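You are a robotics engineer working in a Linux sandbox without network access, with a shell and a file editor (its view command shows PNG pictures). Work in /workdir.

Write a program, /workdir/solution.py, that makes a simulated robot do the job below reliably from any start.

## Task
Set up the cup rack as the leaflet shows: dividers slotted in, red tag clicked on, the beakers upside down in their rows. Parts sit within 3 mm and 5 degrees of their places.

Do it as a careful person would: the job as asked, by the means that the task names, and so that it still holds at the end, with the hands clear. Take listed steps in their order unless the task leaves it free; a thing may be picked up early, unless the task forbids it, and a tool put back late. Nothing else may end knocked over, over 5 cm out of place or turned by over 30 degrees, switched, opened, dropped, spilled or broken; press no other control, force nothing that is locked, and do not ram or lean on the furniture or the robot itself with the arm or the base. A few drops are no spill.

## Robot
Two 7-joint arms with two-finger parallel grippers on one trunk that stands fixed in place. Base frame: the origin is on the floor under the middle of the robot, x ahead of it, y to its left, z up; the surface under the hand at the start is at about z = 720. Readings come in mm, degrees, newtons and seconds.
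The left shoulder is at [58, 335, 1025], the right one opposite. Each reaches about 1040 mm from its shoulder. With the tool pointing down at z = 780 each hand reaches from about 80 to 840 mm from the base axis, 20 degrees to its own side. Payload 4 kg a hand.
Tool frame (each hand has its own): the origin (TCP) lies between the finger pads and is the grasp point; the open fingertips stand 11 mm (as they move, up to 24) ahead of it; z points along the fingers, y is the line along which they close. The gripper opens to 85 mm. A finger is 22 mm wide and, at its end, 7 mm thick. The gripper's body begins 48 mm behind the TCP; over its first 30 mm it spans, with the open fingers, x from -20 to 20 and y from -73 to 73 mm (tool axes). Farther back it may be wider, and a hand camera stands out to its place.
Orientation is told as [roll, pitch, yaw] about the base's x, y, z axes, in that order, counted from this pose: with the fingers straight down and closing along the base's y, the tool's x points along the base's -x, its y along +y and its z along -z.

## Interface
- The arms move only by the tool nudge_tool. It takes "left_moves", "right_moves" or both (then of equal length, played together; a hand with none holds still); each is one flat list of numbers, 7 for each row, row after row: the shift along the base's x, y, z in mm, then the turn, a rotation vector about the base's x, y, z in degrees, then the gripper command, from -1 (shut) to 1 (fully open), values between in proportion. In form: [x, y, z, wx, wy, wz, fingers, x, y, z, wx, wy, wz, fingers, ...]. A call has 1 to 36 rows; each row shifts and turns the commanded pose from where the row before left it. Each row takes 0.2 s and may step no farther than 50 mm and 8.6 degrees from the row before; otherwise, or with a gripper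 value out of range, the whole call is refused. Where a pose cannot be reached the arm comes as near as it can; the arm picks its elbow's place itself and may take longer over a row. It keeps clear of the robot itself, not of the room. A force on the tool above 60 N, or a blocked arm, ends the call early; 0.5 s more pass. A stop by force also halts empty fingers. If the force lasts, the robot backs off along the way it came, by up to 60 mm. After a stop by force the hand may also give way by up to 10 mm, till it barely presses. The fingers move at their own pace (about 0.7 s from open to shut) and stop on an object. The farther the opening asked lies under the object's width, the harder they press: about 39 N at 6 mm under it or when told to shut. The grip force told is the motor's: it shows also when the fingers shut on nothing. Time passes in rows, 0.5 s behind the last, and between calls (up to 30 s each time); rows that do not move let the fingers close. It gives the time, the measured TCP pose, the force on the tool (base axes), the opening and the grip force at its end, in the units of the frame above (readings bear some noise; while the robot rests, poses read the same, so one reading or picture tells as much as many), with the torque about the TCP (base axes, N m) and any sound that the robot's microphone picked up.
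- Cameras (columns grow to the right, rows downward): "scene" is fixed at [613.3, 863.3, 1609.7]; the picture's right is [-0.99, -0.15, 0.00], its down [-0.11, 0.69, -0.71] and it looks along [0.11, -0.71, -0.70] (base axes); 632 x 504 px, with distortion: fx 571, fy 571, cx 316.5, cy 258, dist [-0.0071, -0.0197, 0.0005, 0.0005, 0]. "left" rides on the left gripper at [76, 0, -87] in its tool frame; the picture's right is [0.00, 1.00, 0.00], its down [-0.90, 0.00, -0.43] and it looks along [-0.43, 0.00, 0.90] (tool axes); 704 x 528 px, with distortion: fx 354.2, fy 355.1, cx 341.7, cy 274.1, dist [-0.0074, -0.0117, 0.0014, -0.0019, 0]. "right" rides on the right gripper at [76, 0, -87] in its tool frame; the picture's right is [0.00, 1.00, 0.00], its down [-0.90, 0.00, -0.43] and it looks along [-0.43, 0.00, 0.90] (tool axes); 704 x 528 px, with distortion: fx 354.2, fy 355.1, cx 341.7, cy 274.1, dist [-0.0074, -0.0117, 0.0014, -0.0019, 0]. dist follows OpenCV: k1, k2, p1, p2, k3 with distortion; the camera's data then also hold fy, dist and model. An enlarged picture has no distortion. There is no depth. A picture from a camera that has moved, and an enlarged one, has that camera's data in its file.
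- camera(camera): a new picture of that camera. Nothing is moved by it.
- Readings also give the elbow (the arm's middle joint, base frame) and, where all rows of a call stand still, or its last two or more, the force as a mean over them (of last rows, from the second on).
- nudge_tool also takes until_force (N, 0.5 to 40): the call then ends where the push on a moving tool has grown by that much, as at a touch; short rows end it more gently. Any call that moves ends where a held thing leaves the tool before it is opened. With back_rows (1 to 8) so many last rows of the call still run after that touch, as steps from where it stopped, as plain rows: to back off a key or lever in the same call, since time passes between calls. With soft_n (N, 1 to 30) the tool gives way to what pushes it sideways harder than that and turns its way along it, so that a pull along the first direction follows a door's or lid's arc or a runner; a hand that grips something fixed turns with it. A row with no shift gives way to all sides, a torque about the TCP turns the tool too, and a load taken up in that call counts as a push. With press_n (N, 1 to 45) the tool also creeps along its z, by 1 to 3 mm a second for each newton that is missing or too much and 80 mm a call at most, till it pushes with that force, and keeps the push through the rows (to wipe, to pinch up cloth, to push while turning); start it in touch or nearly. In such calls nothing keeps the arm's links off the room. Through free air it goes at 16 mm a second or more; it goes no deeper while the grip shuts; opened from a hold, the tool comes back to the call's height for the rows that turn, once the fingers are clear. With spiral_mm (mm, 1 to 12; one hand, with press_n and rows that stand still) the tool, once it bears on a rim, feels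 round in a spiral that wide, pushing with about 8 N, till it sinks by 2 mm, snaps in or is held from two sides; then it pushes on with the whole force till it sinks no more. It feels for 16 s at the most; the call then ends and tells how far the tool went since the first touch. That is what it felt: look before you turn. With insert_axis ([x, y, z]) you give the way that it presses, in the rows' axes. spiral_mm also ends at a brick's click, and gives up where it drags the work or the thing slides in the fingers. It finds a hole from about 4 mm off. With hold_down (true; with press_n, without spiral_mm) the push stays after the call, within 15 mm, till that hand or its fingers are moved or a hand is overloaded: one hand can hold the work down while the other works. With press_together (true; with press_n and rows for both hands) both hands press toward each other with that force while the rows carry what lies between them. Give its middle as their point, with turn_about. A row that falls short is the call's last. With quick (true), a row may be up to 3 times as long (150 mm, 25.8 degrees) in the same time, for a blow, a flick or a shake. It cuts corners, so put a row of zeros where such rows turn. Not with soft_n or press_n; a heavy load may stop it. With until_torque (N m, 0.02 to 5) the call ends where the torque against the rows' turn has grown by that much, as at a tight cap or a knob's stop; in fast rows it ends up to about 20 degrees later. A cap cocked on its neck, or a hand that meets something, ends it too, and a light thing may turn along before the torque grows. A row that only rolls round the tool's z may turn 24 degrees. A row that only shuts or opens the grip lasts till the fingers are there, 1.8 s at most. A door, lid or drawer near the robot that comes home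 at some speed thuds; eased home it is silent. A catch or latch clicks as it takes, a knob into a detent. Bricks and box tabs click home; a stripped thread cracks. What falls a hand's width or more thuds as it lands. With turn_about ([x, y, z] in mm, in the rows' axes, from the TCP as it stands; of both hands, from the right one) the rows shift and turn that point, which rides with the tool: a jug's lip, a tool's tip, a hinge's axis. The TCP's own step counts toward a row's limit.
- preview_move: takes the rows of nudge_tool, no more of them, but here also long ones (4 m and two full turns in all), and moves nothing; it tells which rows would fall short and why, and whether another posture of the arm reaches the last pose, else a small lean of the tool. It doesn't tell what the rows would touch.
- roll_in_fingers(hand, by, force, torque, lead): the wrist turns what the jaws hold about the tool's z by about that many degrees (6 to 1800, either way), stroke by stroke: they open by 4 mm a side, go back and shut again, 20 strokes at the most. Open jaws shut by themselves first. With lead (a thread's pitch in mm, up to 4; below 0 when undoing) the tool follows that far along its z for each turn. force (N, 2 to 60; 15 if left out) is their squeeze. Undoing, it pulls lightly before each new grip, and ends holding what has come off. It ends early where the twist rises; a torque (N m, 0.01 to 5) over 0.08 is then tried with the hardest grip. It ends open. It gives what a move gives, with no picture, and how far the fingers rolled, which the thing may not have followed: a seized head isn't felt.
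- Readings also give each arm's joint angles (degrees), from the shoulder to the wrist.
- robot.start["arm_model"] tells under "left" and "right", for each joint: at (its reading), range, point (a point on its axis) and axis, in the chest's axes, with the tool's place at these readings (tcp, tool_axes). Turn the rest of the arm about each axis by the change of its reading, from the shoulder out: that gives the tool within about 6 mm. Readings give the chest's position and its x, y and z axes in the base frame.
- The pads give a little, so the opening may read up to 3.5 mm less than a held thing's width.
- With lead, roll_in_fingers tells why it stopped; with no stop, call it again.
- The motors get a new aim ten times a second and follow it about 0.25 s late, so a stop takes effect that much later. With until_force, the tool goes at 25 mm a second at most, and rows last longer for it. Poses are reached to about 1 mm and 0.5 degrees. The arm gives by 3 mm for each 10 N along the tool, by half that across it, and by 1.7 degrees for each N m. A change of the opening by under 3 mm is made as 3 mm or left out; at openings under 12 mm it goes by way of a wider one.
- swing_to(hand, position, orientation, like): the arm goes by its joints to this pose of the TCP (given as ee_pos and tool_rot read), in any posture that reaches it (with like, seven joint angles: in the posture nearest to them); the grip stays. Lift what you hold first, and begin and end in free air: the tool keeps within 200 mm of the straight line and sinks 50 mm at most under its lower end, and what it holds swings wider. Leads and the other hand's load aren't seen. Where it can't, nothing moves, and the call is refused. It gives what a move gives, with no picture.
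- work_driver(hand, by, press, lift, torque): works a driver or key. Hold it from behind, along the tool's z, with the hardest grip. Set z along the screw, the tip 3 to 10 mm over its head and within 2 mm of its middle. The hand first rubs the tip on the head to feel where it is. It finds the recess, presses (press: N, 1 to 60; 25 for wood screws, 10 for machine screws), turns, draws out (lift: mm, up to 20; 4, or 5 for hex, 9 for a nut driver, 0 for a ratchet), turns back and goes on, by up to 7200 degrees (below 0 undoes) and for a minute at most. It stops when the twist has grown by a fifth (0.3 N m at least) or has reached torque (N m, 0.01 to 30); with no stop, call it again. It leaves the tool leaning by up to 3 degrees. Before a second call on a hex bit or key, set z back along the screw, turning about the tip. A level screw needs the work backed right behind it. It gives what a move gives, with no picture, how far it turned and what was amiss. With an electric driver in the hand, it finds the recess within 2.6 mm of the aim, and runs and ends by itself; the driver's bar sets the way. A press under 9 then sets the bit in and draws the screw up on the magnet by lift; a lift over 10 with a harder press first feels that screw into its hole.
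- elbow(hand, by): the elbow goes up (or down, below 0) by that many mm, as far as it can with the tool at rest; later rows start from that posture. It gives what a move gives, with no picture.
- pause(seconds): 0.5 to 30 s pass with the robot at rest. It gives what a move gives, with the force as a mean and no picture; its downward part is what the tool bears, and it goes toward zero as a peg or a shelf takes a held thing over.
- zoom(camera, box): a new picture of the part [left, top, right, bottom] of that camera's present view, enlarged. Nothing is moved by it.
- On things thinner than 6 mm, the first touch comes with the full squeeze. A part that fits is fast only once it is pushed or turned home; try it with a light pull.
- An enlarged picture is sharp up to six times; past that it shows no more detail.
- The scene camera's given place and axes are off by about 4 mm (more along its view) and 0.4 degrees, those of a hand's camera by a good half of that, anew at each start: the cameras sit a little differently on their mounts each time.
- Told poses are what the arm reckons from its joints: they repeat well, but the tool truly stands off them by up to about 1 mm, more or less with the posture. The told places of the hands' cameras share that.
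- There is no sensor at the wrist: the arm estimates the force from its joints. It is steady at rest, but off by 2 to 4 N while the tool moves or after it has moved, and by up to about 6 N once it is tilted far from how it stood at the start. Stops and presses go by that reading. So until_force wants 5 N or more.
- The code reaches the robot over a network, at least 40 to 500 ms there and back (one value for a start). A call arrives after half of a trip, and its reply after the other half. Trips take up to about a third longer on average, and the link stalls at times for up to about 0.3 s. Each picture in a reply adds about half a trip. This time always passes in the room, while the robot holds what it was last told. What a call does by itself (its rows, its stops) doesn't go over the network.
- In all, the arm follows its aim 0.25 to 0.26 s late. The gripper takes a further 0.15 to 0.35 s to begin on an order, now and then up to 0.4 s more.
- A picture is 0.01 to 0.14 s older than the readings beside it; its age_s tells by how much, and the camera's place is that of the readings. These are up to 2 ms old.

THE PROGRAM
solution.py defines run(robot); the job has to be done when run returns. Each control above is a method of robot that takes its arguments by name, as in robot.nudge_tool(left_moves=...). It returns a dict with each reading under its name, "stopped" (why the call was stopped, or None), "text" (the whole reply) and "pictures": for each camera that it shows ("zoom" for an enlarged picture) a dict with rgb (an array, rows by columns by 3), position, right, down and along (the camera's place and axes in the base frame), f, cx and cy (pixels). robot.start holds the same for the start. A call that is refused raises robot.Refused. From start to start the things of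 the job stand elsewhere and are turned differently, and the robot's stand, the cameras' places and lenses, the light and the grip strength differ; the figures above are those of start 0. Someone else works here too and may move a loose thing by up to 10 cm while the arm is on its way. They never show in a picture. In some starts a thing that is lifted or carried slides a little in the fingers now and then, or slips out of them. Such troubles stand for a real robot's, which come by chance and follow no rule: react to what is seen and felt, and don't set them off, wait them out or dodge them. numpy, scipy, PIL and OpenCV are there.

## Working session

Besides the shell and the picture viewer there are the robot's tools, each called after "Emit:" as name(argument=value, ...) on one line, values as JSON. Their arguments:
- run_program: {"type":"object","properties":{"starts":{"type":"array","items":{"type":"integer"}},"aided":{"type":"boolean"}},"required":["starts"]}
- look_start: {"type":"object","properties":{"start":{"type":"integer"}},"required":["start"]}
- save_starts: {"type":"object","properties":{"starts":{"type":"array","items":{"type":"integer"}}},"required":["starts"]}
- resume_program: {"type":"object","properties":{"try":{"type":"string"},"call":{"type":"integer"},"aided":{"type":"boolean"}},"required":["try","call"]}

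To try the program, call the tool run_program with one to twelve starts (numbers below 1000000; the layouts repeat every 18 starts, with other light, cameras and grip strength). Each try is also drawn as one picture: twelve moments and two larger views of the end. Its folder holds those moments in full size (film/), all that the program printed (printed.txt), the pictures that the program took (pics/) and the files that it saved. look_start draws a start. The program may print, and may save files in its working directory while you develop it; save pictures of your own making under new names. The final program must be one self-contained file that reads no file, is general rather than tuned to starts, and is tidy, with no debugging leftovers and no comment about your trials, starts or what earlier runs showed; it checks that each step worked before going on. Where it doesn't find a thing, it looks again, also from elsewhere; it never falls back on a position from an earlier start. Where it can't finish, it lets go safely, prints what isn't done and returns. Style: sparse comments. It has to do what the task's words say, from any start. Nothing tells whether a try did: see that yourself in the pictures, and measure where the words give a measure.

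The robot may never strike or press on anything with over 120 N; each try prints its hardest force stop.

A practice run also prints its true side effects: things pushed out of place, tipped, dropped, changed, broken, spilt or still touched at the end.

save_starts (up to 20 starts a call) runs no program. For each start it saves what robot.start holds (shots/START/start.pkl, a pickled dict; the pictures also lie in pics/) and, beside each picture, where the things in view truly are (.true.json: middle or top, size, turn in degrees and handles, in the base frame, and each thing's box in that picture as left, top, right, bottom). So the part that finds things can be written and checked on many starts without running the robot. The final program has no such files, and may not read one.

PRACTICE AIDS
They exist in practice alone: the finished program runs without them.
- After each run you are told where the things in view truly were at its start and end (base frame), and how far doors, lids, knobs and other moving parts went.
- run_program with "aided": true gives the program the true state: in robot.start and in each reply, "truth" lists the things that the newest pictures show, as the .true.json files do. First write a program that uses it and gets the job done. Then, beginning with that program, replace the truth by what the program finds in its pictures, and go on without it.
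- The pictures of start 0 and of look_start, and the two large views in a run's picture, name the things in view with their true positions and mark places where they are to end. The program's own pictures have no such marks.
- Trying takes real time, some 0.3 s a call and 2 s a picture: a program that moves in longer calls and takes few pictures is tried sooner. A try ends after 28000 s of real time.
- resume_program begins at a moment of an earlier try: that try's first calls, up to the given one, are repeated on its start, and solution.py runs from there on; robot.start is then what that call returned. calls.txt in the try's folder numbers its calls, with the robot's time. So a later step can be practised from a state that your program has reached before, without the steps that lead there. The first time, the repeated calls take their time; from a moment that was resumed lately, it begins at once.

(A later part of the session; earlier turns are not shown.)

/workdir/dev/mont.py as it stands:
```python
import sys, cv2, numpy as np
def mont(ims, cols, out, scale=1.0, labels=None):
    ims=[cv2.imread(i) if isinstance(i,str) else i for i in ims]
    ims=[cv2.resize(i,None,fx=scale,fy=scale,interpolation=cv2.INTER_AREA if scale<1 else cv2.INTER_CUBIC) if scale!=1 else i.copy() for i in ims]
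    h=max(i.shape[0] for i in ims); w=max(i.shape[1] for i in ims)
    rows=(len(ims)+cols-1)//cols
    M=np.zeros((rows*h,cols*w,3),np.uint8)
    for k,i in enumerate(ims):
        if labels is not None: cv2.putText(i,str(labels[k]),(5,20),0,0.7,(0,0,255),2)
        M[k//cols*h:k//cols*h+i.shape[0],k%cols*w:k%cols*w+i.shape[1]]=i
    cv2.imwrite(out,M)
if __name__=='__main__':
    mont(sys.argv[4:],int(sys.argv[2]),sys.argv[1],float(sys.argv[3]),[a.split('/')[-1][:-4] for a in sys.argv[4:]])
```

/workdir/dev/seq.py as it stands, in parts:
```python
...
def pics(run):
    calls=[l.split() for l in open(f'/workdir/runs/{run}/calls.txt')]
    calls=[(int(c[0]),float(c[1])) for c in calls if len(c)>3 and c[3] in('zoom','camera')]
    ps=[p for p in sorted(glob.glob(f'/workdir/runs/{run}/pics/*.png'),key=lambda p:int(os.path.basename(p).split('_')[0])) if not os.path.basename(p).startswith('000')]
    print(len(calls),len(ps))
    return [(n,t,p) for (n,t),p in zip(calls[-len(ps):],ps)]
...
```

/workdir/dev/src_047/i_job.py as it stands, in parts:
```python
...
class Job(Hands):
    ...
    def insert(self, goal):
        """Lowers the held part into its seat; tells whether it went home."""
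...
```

View /workdir/runs/051_start415/film.png

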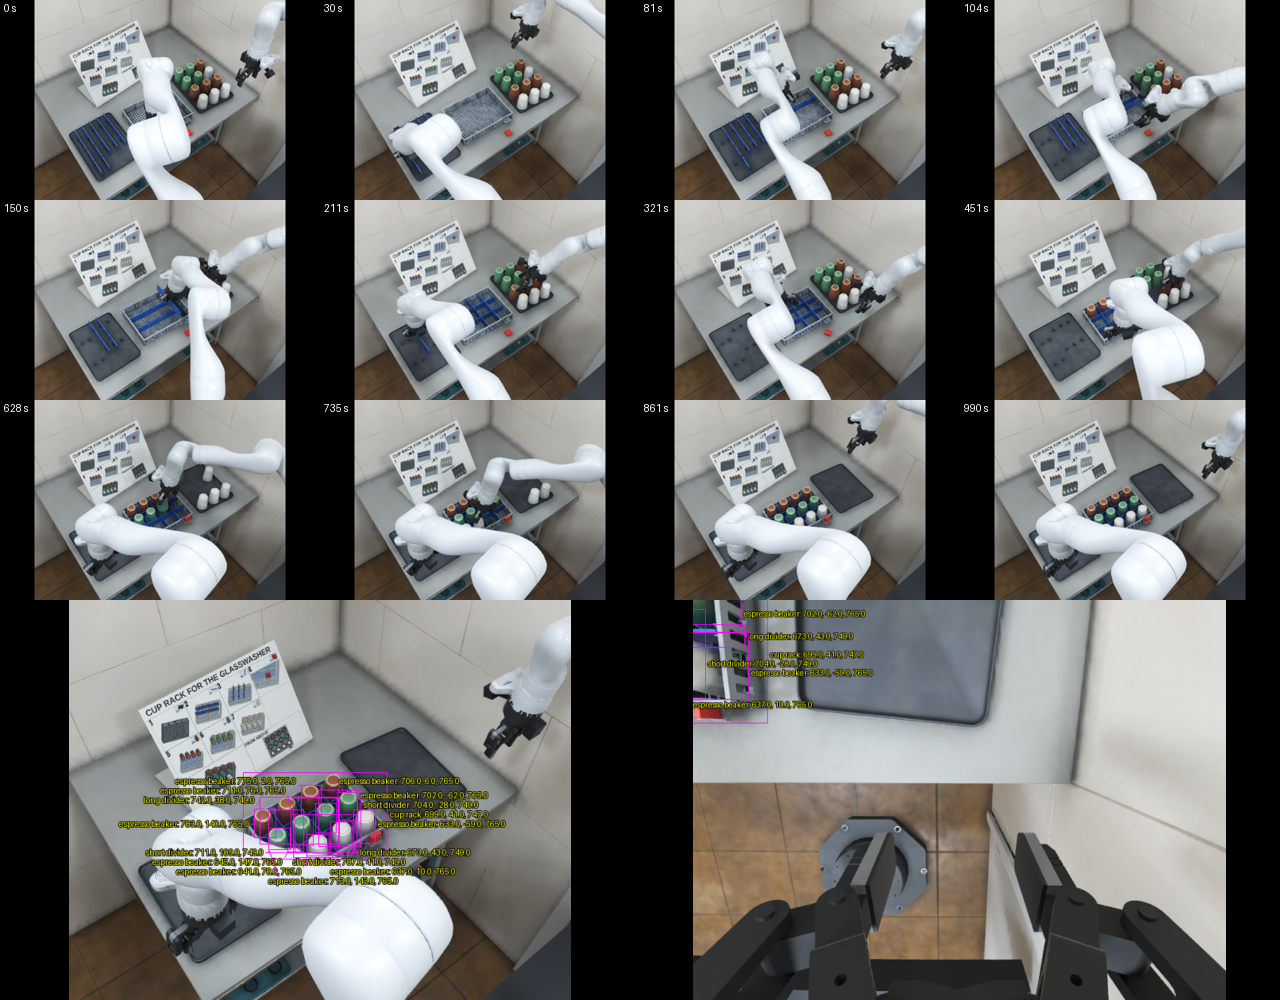

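```bash
cd /workdir && grep -n "seated white\|TROUBLE\|  rack \|find\|take white" runs/051_start415/log.txt | tail -60 | cut -c1-200; tail -80 runs/051_start415/log.txt | cut -c1-200 | head -90
```

```text
151:  rack [709.48, 40.1, 719.73] ypr [-93.36, 0.14, 0.07] share 0.81
198:  rack [709.27, 40.43, 720.14] ypr [-93.4, -0.04, -0.03] share 0.86
199:  rack [706.22, 40.1, 718.97] ypr [-92.9, 0.15, -0.09] share 0.94
213:  rack [709.69, 40.08, 719.7] ypr [-93.34, -0.03, 0.09] share 0.86
214:  rack [706.87, 40.42, 719.25] ypr [-93.03, -0.02, -0.23] share 0.89
227:  rack [709.09, 40.96, 720.15] ypr [-93.3, -0.0, -0.02] share 0.73
237:  rack [708.73, 40.99, 720.26] ypr [-93.41, -0.15, -0.05] share 0.77
249:  rack [709.43, 41.03, 719.28] ypr [-93.33, -0.11, 0.08] share 0.89
258:  rack [709.27, 40.93, 719.41] ypr [-93.31, -0.05, 0.08] share 0.89
270:  rack [710.04, 41.34, 718.96] ypr [-93.33, 0.04, 0.26] share 0.87
280:  rack [709.44, 41.01, 719.68] ypr [-93.31, 0.08, 0.02] share 0.84
292:  rack [710.36, 41.06, 718.95] ypr [-93.32, 0.14, 0.34] share 0.80
302:  rack [709.51, 41.23, 719.6] ypr [-93.37, 0.13, 0.01] share 0.75
315:  rack [708.86, 40.81, 720.47] ypr [-93.27, -0.02, -0.3] share 0.93
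324:  rack [708.86, 40.94, 720.37] ypr [-93.25, 0.0, -0.21] share 0.89
337:  rack [706.96, 39.87, 719.45] ypr [-93.17, 0.13, 0.22] share 0.87
346:  rack [707.24, 39.8, 719.29] ypr [-93.18, 0.02, 0.28] share 0.89
359:  rack [709.64, 40.74, 719.29] ypr [-93.31, -0.05, 0.18] share 0.91
368:  rack [709.54, 40.65, 719.55] ypr [-93.29, -0.07, 0.15] share 0.91
380:  rack [709.89, 41.01, 719.17] ypr [-93.32, 0.01, 0.26] share 0.90
390:  rack [709.77, 40.89, 719.48] ypr [-93.33, 0.01, 0.22] share 0.88
402:  rack [709.59, 41.29, 719.64] ypr [-93.39, 0.18, 0.16] share 0.89
411:  rack [709.93, 41.29, 719.67] ypr [-93.37, 0.17, 0.2] share 0.90
415:take white right cost 3.2 [630.28, -190.31, 764.47] ypr [-0.0, 0.0, 0.0] -> [628.62, -190.32, 763.11] ypr [-0.0, -0.0, 0.0] share 1.00 hold [-3.92, -2.26, 31.56] ypr [30.0, -12.0, 180.0] 47.5
423:  rack [709.45, 40.58, 720.0] ypr [-93.27, 0.01, 0.08] share 0.90
431:  rack [709.67, 40.65, 719.85] ypr [-93.27, 0.06, 0.19] share 0.90
432:seated white beaker 1 [0.54, 0.96, 0.18] ypr [-0.0, -0.0, -0.0] share 0.92
435:take white right cost 2.9 [759.97, -352.16, 763.06] ypr [-0.0, -0.0, -0.0] -> [759.45, -352.08, 763.03] ypr [-0.0, -0.0, -0.0] share 0.98 hold [-4.52, 0.0, 31.56] ypr [0.0, -12.0, 180.0] 47.5
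443:  rack [709.47, 40.4, 719.8] ypr [-93.29, -0.07, 0.21] share 0.91
453:  rack [709.6, 40.57, 719.87] ypr [-93.3, -0.03, 0.16] share 0.91
454:seated white beaker 2 [0.16, -0.1, 0.18] ypr [-0.0, -0.0, -0.0] share 0.94
457:take white right cost 2.8 [622.08, -263.72, 762.78] ypr [0.0, -0.0, -0.0] -> [621.67, -264.2, 762.94] ypr [0.0, -0.0, -0.0] share 1.00 hold [-4.52, 0.0, 31.56] ypr [0.0, -12.0, 180.0] 47.5
465:  rack [709.81, 40.84, 719.57] ypr [-93.3, 0.02, 0.2] share 0.89
475:  rack [709.54, 40.74, 719.65] ypr [-93.33, 0.01, 0.11] share 0.92
476:seated white beaker 3 [0.12, -0.06, 0.17] ypr [-0.0, -0.0, -0.0] share 0.94
479:take white right cost 4.0 [614.56, -337.78, 762.3] ypr [0.0, -0.0, -0.0] -> [614.21, -337.96, 762.83] ypr [0.0, -0.0, -0.0] share 1.00 hold [-4.52, 0.0, 35.06] ypr [0.0, -12.0, 180.0] 47.5
487:  rack [710.16, 40.92, 719.74] ypr [-93.35, 0.05, 0.15] share 0.91
496:  rack [709.87, 40.98, 719.85] ypr [-93.35, 0.03, 0.14] share 0.92
497:seated white beaker 4 [-0.25, 0.03, 0.07] ypr [-0.0, -0.0, -0.0] share 1.00
501:  rack [708.18, 40.12, 718.68] ypr [-93.21, -0.05, 0.14] share 0.89
510:seated white beaker 1 [-2.04, -0.98, 0.02] ypr [-0.0, -0.0, 0.0] share 0.18
511:seated white beaker 2 [0.31, 0.06, 0.05] ypr [-0.0, 0.0, 0.0] share 0.54
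512:seated white beaker 3 [0.29, 0.01, 0.01] ypr [-0.0, -0.0, -0.0] share 0.62
513:seated white beaker 4 [2.17, -1.98, 0.02] ypr [-0.0, 0.0, 0.0] share 0.15
514:TROUBLE white beaker 1: it was not found
517:  rack [708.16, 40.25, 719.04] ypr [-93.22, 0.01, 0.09] share 0.73
553:take white left cost 4.5 [644.53, 146.94, 763.96] ypr [164.91, 0.0, -0.0] -> [645.05, 146.43, 765.25] ypr [164.91, 0.0, -0.0] share 0.83 hold [4.37, -1.17, 35.06] ypr [165.0, -12.0, 180.0] 47.5
561:  rack [706.94, 40.02, 719.63] ypr [-93.31, 0.04, 0.12] share 0.92
569:  rack [707.14, 39.99, 719.6] ypr [-93.25, -0.15, 0.23] share 0.91
570:seated white beaker 1 [0.03, 0.3, 0.46] ypr [-0.0, 0.0, -0.0] share 0.82
572:take white right cost 4.5 [632.54, -58.87, 763.92] ypr [-89.72, 0.0, 0.0] -> [634.7, -58.34, 764.51] ypr [-89.72, -0.0, -0.0] share 1.00 hold [2.26, -3.92, 35.06] ypr [120.0, -12.0, 180.0] 47.5
580:  rack [709.68, 40.58, 719.86] ypr [-93.34, -0.24, 0.14] share 0.90
588:  rack [709.98, 40.96, 719.99] ypr [-93.33, -0.13, 0.26] share 0.89
589:seated white beaker 4 [-0.22, -0.57, -0.0] ypr [0.0, -0.0, -0.0] share 1.00
592:  rack [708.23, 39.25, 718.67] ypr [-93.24, -0.15, 0.1] share 0.91
601:seated white beaker 1 [-0.06, 0.23, -0.07] ypr [0.0, -0.0, 0.0] share 0.69
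602:seated white beaker 2 [0.09, -0.12, -0.02] ypr [0.0, -0.0, 0.0] share 0.62
603:seated white beaker 3 [0.18, -0.03, 0.04] ypr [-0.0, -0.0, -0.0] share 0.61
604:seated white beaker 4 [-0.2, -0.73, 0.11] ypr [-0.0, -0.0, -0.0] share 0.80
606:  rack [708.12, 40.07, 718.36] ypr [-93.24, -0.09, 0.13] share 0.90
  #418 898.5 move left 15 rows to [669.  220.2 915.7] off [-0.   2.7  0.3] 0.31 w 85.0 F [ 3.1  2.6 -0.7] q [10. 59. -2. 36.  3. 96.  5.]   
  study white [551.16, 196.47, 760.4] ypr [41.78, 39.47, 24.19] votes [0.17] [4.7] eye [749.4 199.1 987.5]
  #420 904.6 move left 8 rows to [601.8  66.6 985.7] off [0.3 2.8 0.8] 0.24 w 85.0 F [ 1.2 -0.2 -0.6] q [21. 32. -7. 75.  4. 58. -2.]   
  #422 909.5 move left 6 rows to [562.  156.5 878.9] off [0.1 3.2 0.4] 0.29 w 85.0 F [ 0.2 -0.3 -1.4] q [ 16.  28.  -3. 112.   5.  16.  -6.]   
  study white [631.41, 147.56, 755.97] ypr [75.0, 69.54, -105.47] votes [0.68] [19.1] eye [588.1 150.9 985.4]
  #424 913.8 move left 5 rows to [599.3 285.4 874.8] off [0.1 3.4 0.5] 0.37 w 85.0 F [ 1.3  0.4 -0.6] q [-19.  33. -24. 107.   2.  20.  19.]   
  study white [637.56, 147.94, 767.02] ypr [169.08, -16.47, 1.81] votes [0.48] [13.5] eye [626.9 284.3 981.1]
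     [644.53, 146.94, 765.48] ypr [164.91, 0.08, -0.27] ['0.82 6.0', '0.54 0.3']
found white [644.53, 146.94, 763.96] ypr [164.91, 0.0, -0.0]  mouth 57.61256358611521
  #426 926.3 move left 5 rows to [640.6 149.2 846.9] off [0.3 3.9 0.3] 0.41 w 58.5 F [0.9 1.8 0.1] q [  8.  44. -13.  81.   9.  44.   8.]   
  #427 927.2 move left 1 rows to [640.6 149.2 846.9] off [ 0.3 -0.4  0.5] 0.25 w 58.5 F [ 2.   0.  -0.9] q [  8.  44. -13.  82.   9.  43.   7.]   
take white left cost 4.5 [644.53, 146.94, 763.96] ypr [164.91, 0.0, -0.0] -> [645.05, 146.43, 765.25] ypr [164.91, 0.0, -0.0] share 0.83 hold [4.37, -1.17, 35.06] ypr [165.0, -12.0, 180.0] 47.5
  #429 928.7 move left 1 rows to [641.1 148.7 830.3] off [ 0.3 -0.6  0.2] 0.22 w 58.5 F [1.1 0.  1. ] q [  9.  46. -13.  82.   9.  41.   7.]   
  #430 930.6 move left 6 rows to [640.9 149.2 800.3] off [-0.2 -0.4 -0. ] 0.22 w 58.5 F [ 1.1 -0.3 -1.2] q [  9.  48. -12.  84.  10.  37.   7.] {'until_force': 8}  
  #431 932.5 move left 1 rows to [640.9 149.2 800.3] off [ 0.1 -1.   0.6] 0.23 w 46.0 F [ 1.6 -1.2 -0.2] q [  9.  48. -12.  84.  10.  37.   7.]   
  gripped at 932.5
  #432 933.6 move left 2 rows to [641.1 148.7 806. ] off [ 0.9 -0.4 -0. ] 0.25 w 46.0 F [ 2.8  0.  -2.1] q [  9.  48. -12.  83.  10.  38.   7.] {'until_force': 25}  
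  #433 934.5 move left 1 rows to [641.1 148.7 806. ] off [ 0.8 -0.4 -0.2] 0.25 w 45.6 F [ 2.9 -0.1 -1.9] q [  9.  48. -12.  83.  10.  38.   7.]   
  #434 935.7 move left 2 rows to [641.2 149.9 806. ] off [ 0.6 -0.6  0.6] 0.15 w 45.6 F [ 1.8  0.5 -0.9] q [  8.  48. -14.  83.  10.  38.  10.]   
  rack [706.94, 40.02, 719.63] ypr [-93.31, 0.04, 0.12] share 0.92
  held [1.06, 0.51, -0.61] ypr [0.0, 0.0, 0.0] share 0.98 views 1
  #436 939.4 move left 1 rows to [641.1 149.5 806. ] off [ 0.1 -0.8 -0.1] 0.14 w 45.6 F [ 1.8  1.1 -1.5] q [  8.  48. -13.  83.  10.  38.  10.]   
  #437 940.3 move left 1 rows to [641.  150.1 806. ] off [ 0.3 -1.3  0.1] 0.14 w 45.6 F [ 1.8  1.  -1.4] q [  8.  48. -13.  83.  10.  38.  10.]   
  #438 941.9 move left 2 rows to [641.  150.1 797.8] off [ 0.4 -0.7  3. ] 0.14 w 45.6 F [0.6 0.6 0.6] q [  8.  48. -13.  83.  10.  38.  10.] {'until_force': 7} stopped in row 2 (left hand): the force 
  #439 943.2 move left 1 rows to [641.4 149.4 800.8] off [0. 0. 0.] 0.00 w 56.9 F [0.9 0.6 0.3] q [  8.  48. -13.  83.  10.  38.  10.]   
  #440 944.7 move left 3 rows to [641.4 149.4 830.8] off [0.  0.7 0.1] 0.13 w 56.9 F [ 1.6  0.3 -0.6] q [  7.  46. -14.  82.  10.  41.  10.]   
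  #441 945.8 move left 1 rows to [641.4 149.4 847.1] off [ 0.3 -0.5  0.6] 0.10 w 56.9 F [ 2.2  0.5 -1.8] q [  7.  44. -14.  81.  10.  44.  10.]   
  rack [707.14, 39.99, 719.6] ypr [-93.25, -0.15, 0.23] share 0.91
seated white beaker 1 [0.03, 0.3, 0.46] ypr [-0.0, 0.0, -0.0] share 0.82
  #443 951.3 move right 7 rows to [628.6 -61.1 846.9] off [ 0.1 -0.2 -0.5] 0.24 w 58.5 F [ 0.2  1.5 -0.1] q [22. 46. -5. 77.  4. 45.  3.]   
take white right cost 4.5 [632.54, -58.87, 763.92] ypr [-89.72, 0.0, 0.0] -> [634.7, -58.34, 764.51] ypr [-89.72, -0.0, -0.0] share 1.00 hold [2.26, -3.92, 35.06] ypr [120.0, -12.0, 180.0] 47.5
  #445 952.7 move right 1 rows to [630.8 -60.6 829.6] off [ 0.3 -0.7 -0.6] 0.15 w 58.5 F [-1.  -0.3 -0.1] q [22. 47. -5. 78.  4. 43.  3.]   
  #446 954.8 move right 7 rows to [630.6 -60.1 799.6] off [ 0.4 -0.6 -1.3] 0.15 w 58.5 F [ 0.3  1.2 -0.4] q [22. 50. -5. 79.  4. 40.  3.] {'until_force': 8}  
  #447 956.1 move right 1 rows to [630.6 -60.1 799.6] off [ 0.3 -0.3 -1.1] 0.15 w 46.4 F [-0.4  1.8  0.1] q [22. 50. -5. 79.  4. 40.  3.]   
  gripped at 956.1
  #448 957.3 move right 2 rows to [630.8 -60.6 806. ] off [ 0.  -0.7 -1. ] 0.15 w 46.4 F [ 0.5  0.2 -1.6] q [22. 49. -5. 79.  4. 40.  3.] {'until_force': 25}  
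  #449 958.2 move right 1 rows to [630.8 -60.6 806. ] off [-0.1 -0.6 -1.4] 0.15 w 46.4 F [ 0.4  0.2 -1.7] q [22. 49. -5. 79.  4. 40.  3.]   
  #450 959.4 move right 2 rows to [628.  -61.2 806.6] off [ 0.1 -0.1 -0.5] 0.25 w 46.4 F [ 1.1  2.4 -1.3] q [23. 49. -3. 79.  3. 40. -1.]   
  rack [709.68, 40.58, 719.86] ypr [-93.34, -0.24, 0.14] share 0.90
  held [0.02, -0.03, 0.76] ypr [-0.0, 0.0, 0.0] share 1.00 views 1
  #452 962.9 move right 1 rows to [630.1 -60.3 806.6] off [ 0.3 -0.7 -0.3] 0.28 w 46.4 F [ 0.1  1.3 -1.6] q [23. 49. -3. 79.  3. 40. -0.]   
  #453 963.8 move right 1 rows to [629.8 -59.7 806.6] off [ 0.1  0.5 -1.1] 0.28 w 46.4 F [ 0.   0.1 -2.4] q [23. 49. -3. 79.  3. 40. -1.]   
  #454 965.4 move right 3 rows to [629.8 -59.7 795.4] off [ 0.2 -0.1  3.4] 0.28 w 46.4 F [0.2 0.8 0.7] q [23. 50. -3. 79.  3. 39. -1.] {'until_force': 7} stopped in row 3 (right hand): the force on th
  #455 966.8 move right 1 rows to [630.  -59.8 798.8] off [0.1 0.1 0.1] 0.00 w 57.7 F [0.4 1.  0.7] q [23. 50. -3. 79.  3. 39. -1.]   
  #456 968.1 move right 3 rows to [630.  -59.8 828.8] off [ 0.2 -0.2  0. ] 0.10 w 57.7 F [ 0.   1.4 -0.9] q [23. 47. -4. 78.  3. 43. -1.]   
  #457 969.1 move right 1 rows to [630.  -59.8 847. ] off [-0.4 -0.1 -1. ] 0.00 w 57.7 F [ 0.7  1.2 -1.2] q [23. 46. -4. 77.  3. 45. -0.]   
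  rack [709.98, 40.96, 719.99] ypr [-93.33, -0.13, 0.26] share 0.89
seated white beaker 4 [-0.22, -0.57, -0.0] ypr [0.0, -0.0, -0.0] share 1.00
  #459 974.1 move left 7 rows to [ 679.8   83.  1036.7] off [ 0.4 -0.3 -0.2] 0.30 w 84.6 F [ 1.   0.5 -2.3] q [ 10.  45. -22.  44.   9.  80.  30.]   
  #460 976.8 move right 8 rows to [ 507.9 -335.   980. ] off [-1.3 -0.3 -0.2] 0.10 w 57.7 F [-0.4 -0.2 -0.5] q [  2.  16.   4. 102.  -2.  52.   2.]   
  rack [708.23, 39.25, 718.67] ypr [-93.24, -0.15, 0.1] share 0.91
seated brown beaker 1 [-0.3, 0.78, 0.17] ypr [-0.0, 0.0, 0.0] share 0.93
seated brown beaker 2 [-0.14, 0.55, 0.23] ypr [-0.0, 0.0, 0.0] share 0.95
seated brown beaker 3 [0.42, 0.64, 0.26] ypr [-0.0, -0.0, 0.0] share 0.94
seated brown beaker 4 [0.94, 0.33, 0.27] ypr [-0.0, -0.0, 0.0] share 0.92
seated green beaker 1 [0.14, -0.13, 0.13] ypr [-0.0, 0.0, -0.0] share 0.91
seated green beaker 2 [-0.92, 1.19, 0.12] ypr [-0.0, 0.0, -0.0] share 0.86
seated green beaker 3 [0.14, 0.49, 0.14] ypr [-0.0, -0.0, -0.0] share 0.95
seated green beaker 4 [-1.05, -0.04, 0.2] ypr [-0.0, -0.0, 0.0] share 0.90
seated white beaker 1 [-0.06, 0.23, -0.07] ypr [0.0, -0.0, 0.0] share 0.69
seated white beaker 2 [0.09, -0.12, -0.02] ypr [0.0, -0.0, 0.0] share 0.62
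seated white beaker 3 [0.18, -0.03, 0.04] ypr [-0.0, -0.0, -0.0] share 0.61
seated white beaker 4 [-0.2, -0.73, 0.11] ypr [-0.0, -0.0, -0.0] share 0.80
  #462 981.0 move left 5 rows to [ 661.1   60.8 1045.4] off [-0.3 -0.7 -0.6] 0.10 w 84.6 F [ 2.2  0.1 -0.7] q [ 19.  40. -13.  51.   9.  75.  -4.]   
  rack [708.12, 40.07, 718.36] ypr [-93.24, -0.09, 0.13] share 0.90
audit brown beaker 1 true [-0.   0.9  0. ] mine [-0.2  0.8]
audit brown beaker 2 true [ -1.  -67.4   0. ] mine [-0.   0.5]
audit brown beaker 3 true [0.2 0.7 0. ] mine [0.5 0.7]
audit brown beaker 4 true [ -0.8 -68.6   0. ] mine [1.  0.4]
audit green beaker 1 true [ 0.9 -0.2  0. ] mine [ 0.3 -0.1]
audit green beaker 2 true [-1.   1.6  0. ] mine [-0.8  1.2]
audit green beaker 3 true [0.1 0.6 0. ] mine [0.2 0.5]
audit green beaker 4 true [-0.8  0.4  0. ] mine [-1.  0.]
audit white beaker 1 true [0.8 0.7 0. ] mine [-0.   0.1]
audit white beaker 2 true [0.9 0.6 0. ] mine [ 0.2 -0.2]
audit white beaker 3 true [0.  0.4 0. ] mine [ 0.1 -0.1]
audit white beaker 4 true [0.1 0.3 0. ] mine [-0.2 -0.7]
TRUE 0.9 67.4 0.7 68.6 1.0 1.9 0.6 0.9 1.1 1.1 0.4 0.4
  #466 988.6 move left 12 rows to [502.7 413.5 980. ] off [ 1.2 -0.9 -1.1] 0.29 w 84.6 F [ 2.9 -0.4 -0.8] q [-12.  17.  -2. 101.   1.  53.  -0.]   
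  #467 989.7 move right 1 rows to [ 507.9 -335.   980. ] off [-0.4  0.5 -0.6] 0.21 w 57.7 F [-0.4  1.6 -0.2] q [  2.  16.   4. 102.  -2.  52.   2.]   
```

```bash
cd /workdir && cat dev/src/g_survey.py
```

```text
# ---------------------------------------------------------------- taking stock

DIVIDER_TOP, BEAKER_TOP = TABLE + TRAY_FLOOR + 42, TABLE + TRAY_FLOOR + 74


def densest(view, layer, z):
    """The places within reach where a colour is densest, the best first."""
    image, points = view.flat(layer, frame((500, 0, z)), (500, 1100), 4)
    density = ndimage.gaussian_filter(image * (np.linalg.norm(points[..., :2], axis=-1) < 1050), 18)
    peaks = (density == ndimage.maximum_filter(density, 50)) & (density > 0.04)
    return list(points[peaks][np.argsort(-density[peaks])][:2])


class Survey(Body):
    """Finds the things and keeps the world up to date."""

    def __init__(self, robot):
        super().__init__(robot)
        self.stores, self.stands = {}, None
        self.hints, self.last = {kind: [] for kind in HALF}, {}

    def loose(self, kinds):
        return [p for p in self.world.loose if p.kind in kinds]

    def missing(self, kinds):
        return sum(s.kind in kinds and not s.filled for s in self.world.seats) - len(self.loose(kinds))

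    def in_rack(self, place):
        return self.world.rack is not None and (abs(local(self.world.rack, place)[:2]) < RACK_HALF).all()

    def scene(self):
        return View(self.call("camera", camera="scene")["pictures"]["scene"])

    def overviews(self):
        """Wide views, each from somewhere else."""
        yield self.scene()
        for arm in self.arms:
            self.rest(arm)
        yield self.scene()
        for arm, angle in itertools.product(self.arms, (0, -45, 45)):
            place = arm.shoulder + apply(frame(turn=angle * Z), (430, 0, 60))
            if self.world.outside(place) < -110 and self.approach([Way(arm, [tool_pose(place, angle, 45)])], FULL_OPENING):
                yield self.view(arm)

    def mark(self, kind, place):
        """Remembers where a part of this kind was last had."""
        self.hints[kind], self.last[kind] = [], place

    def note_patches(self, view, kinds=("tag",)):
        """Remembers where the view shows the colour of a part that is missing."""
        for kind in kinds:
            if self.missing([kind]) > 0:
                self.hints[kind] = Evidence(view, kind, self.world).places() + self.hints[kind]

    def note(self, view, kinds):
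        """Takes over the parts of these kinds that the view shows standing."""
        world = self.world
        if view is None:
            return
        found = find_beakers(view, BEAKER_TOP) if kinds == ROWS else find_dividers(view, DIVIDER_TOP)
        # A part that isn't where one stood at first may lean, and needs a close look.
        moved = [p for p in found if self.stands is not None and not close_to(p.place, self.stands, 8)]
        found = [p for p in found if p not in moved]
        for old in self.loose(kinds):
            top = apply(old.pose, grid((-old.half[0] - 15, old.half[0] + 15), (-30, 30), [old.half[2]]))
            gone = view.shows(top).all() and not coloured(view, old)
            if old.stray or gone or close_to(old.place, [p.place for p in found], old.half[1] + 15):
                world.loose.remove(old)
        world.loose += found
        if found:
            world.admit(np.vstack([apply(p.pose, grid((-1, 1), [0], [0]) * max(0, p.half[0] - 40)) for p in found]))
        if found and world.rack is None:
            self.note_tray(view, kinds)
        self.note_patches(view, ("tag",) if world.rack is None else kinds)
        for part in moved:
            if not close_to(part.place, [p.place for p in world.loose + world.seated() if p.kind == part.kind], 12):
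                self.hints[part.kind].append(part.place)
                self.last[part.kind] = part.place
        log("noted", [(p.kind, *p.place.round().astype(int).tolist()) for p in found])  #DBG

    def note_tray(self, view, kinds):
        """The tray lies about centred under its parts."""
        parts = self.loose(kinds)
        middle, size, yaw = cv2.minAreaRect(np.vstack([p.outskirts()[:, :2] for p in parts]).astype(np.float32))
        guess = frame((*middle, TABLE), (yaw + 90 * (size[1] > size[0])) * Z)
        pose, share = fit_from_afar(lambda at: fit_tray(view, at, [p.solid() for p in parts]), guess, (25, 25, 0, 0, 0, 4), 0.6)
        log("  tray", show(guess), show(pose), share)  #DBG
        if share > 0.5:
            self.world.trays[kinds] = pose

    def find_store(self, kinds, layer, z):
        """Finds the beakers or the dividers by their colour and then one by one."""
        for overview in self.overviews():
            self.note_patches(overview)
            for place in densest(overview, layer, z):
                self.world.admit([place * [0.9, 0.9, 1]])
                self.note(self.look_down(place), kinds)
                if self.loose(kinds):
                    self.stores[kinds] = np.array([*np.mean([p.place for p in self.loose(kinds)], axis=0)[:2], z])
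                    return self.restock(kinds)
        raise Trouble(f"the {'beakers' if kinds == ROWS else 'dividers'} were not found")

    def restock(self, kinds):
        """Looks over their tray from one place after another while some are missing."""
        for shift in ((0, 0), (-90, 0), (0, 120), (90, 0), (0, -90)):
            place = self.stores[kinds] + [*shift, 0]
            if self.missing(kinds) > 0 and self.world.outside(place) < 0:
                self.note(self.look_down(place), kinds)

    def locate_rack(self, place):
        for shift in ((0, 0), (-80, 0), (0, 120), (0, -120), (80, 0)):
            view = self.look_down(place + [*shift, 0])
            pose = view and find_rack(view)
            log("rack", pose is not None and show(pose))  #DBG
            if pose is not None:
                self.world.rack = pose
                self.note_patches(view)
                self.world.admit(apply(pose, grid((-100, 100), (-100, 80), [0])))
                return view
        raise Trouble("the rack was not found")

    def take_stock(self):
        self.find_store(ROWS, "is green", BEAKER_TOP - 30)
        self.find_store(DIVIDERS, "is blue", DIVIDER_TOP - 10)
        self.locate_rack((self.stores[ROWS] + self.stores[DIVIDERS]) / 2)
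        self.stands = [p.place for p in self.world.loose]

    def close_look(self, points, eyes):
        """An enlarged, slanting view of the points, from a side that is open and away from these eyes."""
        place, size = points.mean(0), np.ptp(points, axis=0).max()
        ways = []
        for arm in self.arms:
            solids = self.world.solids() + self.other(arm).solids()
            for azimuth, slant in itertools.product(range(0, 360, 30), (15, 30, 45)):
                sight = tool_pose(place, azimuth, slant)[:3, 2]
                eye = place + sight / sight[2] * (TABLE + 250 + 0.2 * size - place[2])
                novelty = min([np.linalg.norm(unit(eye - place) - unit(e - place)) for e in eyes], default=0)
                cost = 8 * hidden(eye, points + 2 * Z, solids).mean() - 7 * min(novelty, 0.9) + slant / 60
                for turn in (-45, 0, 45):
                    pose = lifted(aimed(eye, place, heading(place - arm.shoulder) + turn))
                    ways.append(Way(arm, [pose], cost + abs(turn) / 45 + 8 * hidden(eye, points, jaw_solids(pose, FULL_OPENING)).mean()))
        way = self.approach(ways, FULL_OPENING)
        return way and self.view(way.arm, place + (points - place) * (1 + 60 / size))

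    def study(self, kind, place):
        """The part of this kind's colour that lies near the place in any way; None if there is none."""
        kinds = DIVIDERS if kind in DIVIDERS else (kind,)
        search, screens = Silhouettes(self.world, kinds[0], place), self.world.solids()[1:]
        points = place + grid((-1, 0, 1), (-1, 0, 1), (0, 1)) * [*[0.8 * max(HALF[kind]) + 20] * 2, 90 if kind in ROWS else 30]
        # Much else looks whitish, and a white beaker may look dark inside.
        least_vote, least_share = (0.2, 0.62) if kind == "white" else (0.12, 0.45)
        cells = [Part(kind, self.world.rack @ s.pose, True) for s in self.world.seats if kind in ROWS and s.kind in ROWS and not s.filled]
        rivals = cells = [cell for cell in cells if close_to(place, [cell.place], 55)]
        share = 0.0
        for look in range(4):
            view = self.close_look(points, [v.eye for v in search.views])
            if view is None:
                break
            search.add(view)
            guesses, votes = zip(*map(search.best, kinds))
            covers = [vote * HALF[k][0] * (1 if self.missing([k]) > 0 else 0.9) for k, vote in zip(kinds, votes)]
            part = guesses[np.argmax(covers)]
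            log("  study", part.kind, show(part.pose), "votes", np.round(votes, 2).tolist(), np.array(covers), "eye", view.eye)  #DBG
            if max(votes) < least_vote and not look and kind == "white":
                continue
            if max(votes) < least_vote:
                return None
            if look:
                verdicts = ways_round(search.views, part, screens)
                for rival in rivals:
                    if verdicts[0][1] < 0.8 and rival.kind == part.kind:
                        verdicts = max(verdicts, ways_round(search.views, rival, screens), key=lambda v: v[0][1])
                part, share, sign = verdicts[0]
                rivals = [part] + cells
                log("    ", show(part.pose), [f"{v[1]:.2f} {v[2]:.1f}" for v in verdicts])  #DBG
                clear = share > 0.7 and sign > verdicts[1][2] + 1.3 and sum(cover > 0.9 * max(covers) for cover in covers) == 1
                if clear and (look > 1 or not self.world.settled(part).stray):
                    break
            points = part.solid().skin(part.half.max() / 2)
        return self.world.settled(part) if share > least_share else None

    def sightings(self, kind):
        """Where this kind's colour was seen, where the part was last had, and then where its colour is seen anew."""
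        world, last = self.world, [self.last[kind]] if kind in self.last else []

        def nearest(places, count):
            places = [p for p in places if world.afield(p) < 150]
            places = sorted(places, key=lambda p: sum(np.linalg.norm((p - q)[:2]) for q in last))
            return [p for i, p in enumerate(places) if not close_to(p, places[:i], 50)][:count]

        hints = nearest(self.hints[kind], 3)
        yield from hints + [p for p in last if not close_to(p, hints, 50)]
        spots = apply(world.rack, [(0, -60, 0), (-200, -40, 0), (200, -40, 0), (0, 120, 0), (-330, 0, 0), (330, 0, 0)])
        for view in itertools.chain(map(self.look_down, nearest(spots[world.outside(spots) < 0], 6)), self.overviews()):
            yield from nearest(Evidence(view, kind, world).places(), 2) if view else []

    def find(self, kind):
        """Searches for a missing part; None if it isn't found, or if one was heard to break."""
        for place in [] if self.breakage else self.sightings(kind):
            part = self.study(kind, place)
            if part:
                log("found", part.kind, show(part.pose), "stray" * part.stray, "mouth", heading(-part.pose[:3, 2]))  #DBG
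                if kind == "tag" and kind not in self.last:
                    self.world.admit([part.place])
                self.world.loose.append(part)
                self.mark(kind, part.place)
                return part
        return None
```

```bash
cd /workdir && sed -n 496,520p runs/051_start415/log.txt | cut -c1-180; ls runs/051_start415/pics | tail -40; grep -n "camera" runs/051_start415/calls.txt | tail -25 | cut -c1-120
```

```text
  rack [709.87, 40.98, 719.85] ypr [-93.35, 0.03, 0.14] share 0.92
seated white beaker 4 [-0.25, 0.03, 0.07] ypr [-0.0, -0.0, -0.0] share 1.00
CHECKPOINT 391
  #392 804.9 move left 11 rows to [ 662.7   62.3 1036.6] off [0.  2.8 1.6] 0.61 w 85.0 F [ 2.4  1.  -0.6] q [ 18.  40. -13.  53.   9.  73.  -4.]   
  #393 808.1 move right 8 rows to [ 507.9 -335.   980. ] off [ 0.4  0.4 -1. ] 0.15 w 57.7 F [-0.6  1.3 -0.9] q [  1.  16.   2. 102.  -1.  52.   2.]   
  rack [708.18, 40.12, 718.68] ypr [-93.21, -0.05, 0.14] share 0.89
seated brown beaker 1 [-0.18, 0.87, 0.07] ypr [-0.0, 0.0, 0.0] share 0.73
seated brown beaker 2 [0.03, 0.56, 0.11] ypr [-0.0, 0.0, 0.0] share 0.85
seated brown beaker 3 [0.54, 0.72, 0.16] ypr [-0.0, -0.0, 0.0] share 0.92
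seated brown beaker 4 [1.07, 0.4, 0.19] ypr [-0.0, -0.0, 0.0] share 0.89
seated green beaker 1 [0.33, -0.08, -0.01] ypr [0.0, 0.0, -0.0] share 0.76
seated green beaker 2 [-0.7, 1.23, 0.0] ypr [-0.0, -0.0, -0.0] share 0.83
seated green beaker 3 [0.2, 0.57, 0.03] ypr [-0.0, -0.0, -0.0] share 0.93
seated green beaker 4 [-1.03, 0.11, 0.04] ypr [-0.0, -0.0, 0.0] share 0.76
seated white beaker 1 [-2.04, -0.98, 0.02] ypr [-0.0, -0.0, 0.0] share 0.18
seated white beaker 2 [0.31, 0.06, 0.05] ypr [-0.0, 0.0, 0.0] share 0.54
seated white beaker 3 [0.29, 0.01, 0.01] ypr [-0.0, -0.0, -0.0] share 0.62
seated white beaker 4 [2.17, -1.98, 0.02] ypr [-0.0, 0.0, 0.0] share 0.15
TROUBLE white beaker 1: it was not found
CHECKPOINT 394
  #395 812.4 move left 1 rows to [ 661.    61.6 1035.4] off [0.2 1.2 0.8] 0.39 w 85.0 F [ 2.4  1.7 -0.6] q [ 18.  40. -13.  53.   9.  73.  -4.]   
  rack [708.16, 40.25, 719.04] ypr [-93.22, 0.01, 0.09] share 0.73
  #397 817.6 move right 7 rows to [ 679.6 -279.5 1036.7] off [-0.1 -1.1 -0.6] 0.22 w 85.0 F [ 0.7  0.8 -0.2] q [ 5. 33.  1. 64. -1. 68.  1.]   
noted []
noted []
455_zoom.json
455_zoom.png
459_right.json
459_right.png
461_zoom.json
461_zoom.png
463_zoom.json
463_zoom.png
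465_zoom.json
465_zoom.png
467_zoom.json
467_zoom.png
469_zoom.json
469_zoom.png
471_left.json
471_left.png
474_zoom.json
474_zoom.png
476_zoom.json
476_zoom.png
479_left.json
479_left.png
486_left.json
486_left.png
493_left.json
493_left.png
495_right.json
495_right.png
503_right.json
503_right.png
510_right.json
510_right.png
513_left.json
513_left.png
515_left.json
515_left.png
516_zoom.json
516_zoom.png
517_zoom.json
517_zoom.png
324:324 676.8 s camera
331:331 688.6 s camera
338:338 700.6 s camera
340:340 708.3 s camera
347:347 721.1 s camera
356:356 735.1 s camera
358:358 742.3 s camera
365:365 753.5 s camera
374:374 767.5 s camera
376:376 774.3 s camera
383:383 785.7 s camera
391:391 798.5 s camera
394:394 808.4 s camera
396:396 812.6 s camera
398:398 817.8 s camera
409:409 862.8 s camera
421:421 904.8 s camera
428:428 927.6 s camera
435:435 936.0 s camera
442:442 946.0 s camera
444:444 951.6 s camera
451:451 959.6 s camera
458:458 969.3 s camera
461:461 977.0 s camera
463:463 981.2 s camera
```

```bash
cd /workdir && for r in runs/04[4-7]_* runs/051_*; do echo -n "$r: "; grep "^seated white" $r/log.txt 2>/dev/null | awk '{printf "%s ", $NF}'; echo; done
```

```text
runs/044_start305: 
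runs/045_start305: 0.97 0.96 0.95 0.95 1.00 0.97 0.95 0.98 0.96 1.00 0.98 0.98 0.98 0.99 0.98 0.97 1.00 
runs/046_start405: 0.94 0.92 0.95 0.95 0.95 1.00 0.95 0.94 0.96 
runs/046_start406: 0.94 1.00 0.95 0.95 0.97 1.00 0.98 0.97 1.00 
runs/046_start407: 0.96 0.96 0.94 0.93 1.00 0.93 0.89 0.97 1.00 0.92 0.90 0.94 
runs/046_start411: 0.96 0.98 0.95 0.95 1.00 0.98 0.94 0.95 0.99 
runs/046_start421: 0.96 0.98 0.96 1.00 1.00 0.96 0.92 0.92 
runs/047_start406: 0.95 0.94 0.95 0.98 1.00 0.99 0.97 1.00 
runs/047_start408: 
runs/047_start409: 0.95 0.96 0.95 1.00 1.00 1.00 0.96 1.00 
runs/047_start410: 0.98 0.94 0.95 0.92 1.00 1.00 1.00 1.00 
runs/051_start402: 1.00 0.95 0.95 1.00 0.94 0.93 0.93 0.99 
runs/051_start408: 0.97 0.97 0.97 0.96 1.00 0.96 0.91 0.95 1.00 
runs/051_start415: 0.92 0.94 0.94 1.00 0.18 0.54 0.62 0.15 0.82 1.00 0.69 0.62 0.61 0.80 
runs/051_start416: 1.00 0.93 0.95 1.00 0.94 0.90 0.85 0.97 0.92 0.86 0.89 0.94 
```

```bash
cd /workdir && cat dev/seq.py | head -30; python3 - <<'EOF'
import sys; sys.path.insert(0,'dev')
from seq import pics
for n,t,p in pics('051_start415'):
    if n>=389 and n<400 or n>457: print(n,t,p)
EOF
```

```text
import sys,glob,os
sys.path.insert(0,'/workdir/dev')
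from mont import mont
def pics(run):
    calls=[l.split() for l in open(f'/workdir/runs/{run}/calls.txt')]
    calls=[(int(c[0]),float(c[1])) for c in calls if len(c)>3 and c[3] in('zoom','camera')]
    ps=[p for p in sorted(glob.glob(f'/workdir/runs/{run}/pics/*.png'),key=lambda p:int(os.path.basename(p).split('_')[0])) if not os.path.basename(p).startswith('000')]
    print(len(calls),len(ps))
    return [(n,t,p) for (n,t),p in zip(calls[-len(ps):],ps)]
if __name__=='__main__':
    run,t0,t1=sys.argv[1],float(sys.argv[2]),float(sys.argv[3])
    cols=int(sys.argv[4]) if len(sys.argv)>4 else 4
    sc=float(sys.argv[5]) if len(sys.argv)>5 else 0.5
    sel=[x for x in pics(run) if t0<=x[1]<=t1]
    print([(n,t,os.path.basename(p)) for n,t,p in sel])
    mont([p for _,_,p in sel],cols,'/tmp/m.png',sc,[f'{n} {t:.0f}s {os.path.basename(p).split("_")[1][0]}' for n,t,p in sel])
105 105
391 798.5 /workdir/runs/051_start415/pics/439_right.png
394 808.4 /workdir/runs/051_start415/pics/442_left.png
396 812.6 /workdir/runs/051_start415/pics/444_left.png
398 817.8 /workdir/runs/051_start415/pics/447_right.png
458 969.3 /workdir/runs/051_start415/pics/510_right.png
461 977.0 /workdir/runs/051_start415/pics/513_left.png
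463 981.2 /workdir/runs/051_start415/pics/515_left.png
464 983.9 /workdir/runs/051_start415/pics/516_zoom.png
465 984.3 /workdir/runs/051_start415/pics/517_zoom.png
```

```bash
cd /workdir && python3 - <<'EOF'
import cv2,numpy as np
a=cv2.imread('runs/051_start415/pics/442_left.png'); b=cv2.imread('runs/051_start415/pics/513_left.png')
cv2.imwrite('/tmp/a.png',np.hstack([cv2.resize(x[40:340,150:550],None,fx=2,fy=2) for x in (a,b)]))
EOF
```

```text
(no output)
```

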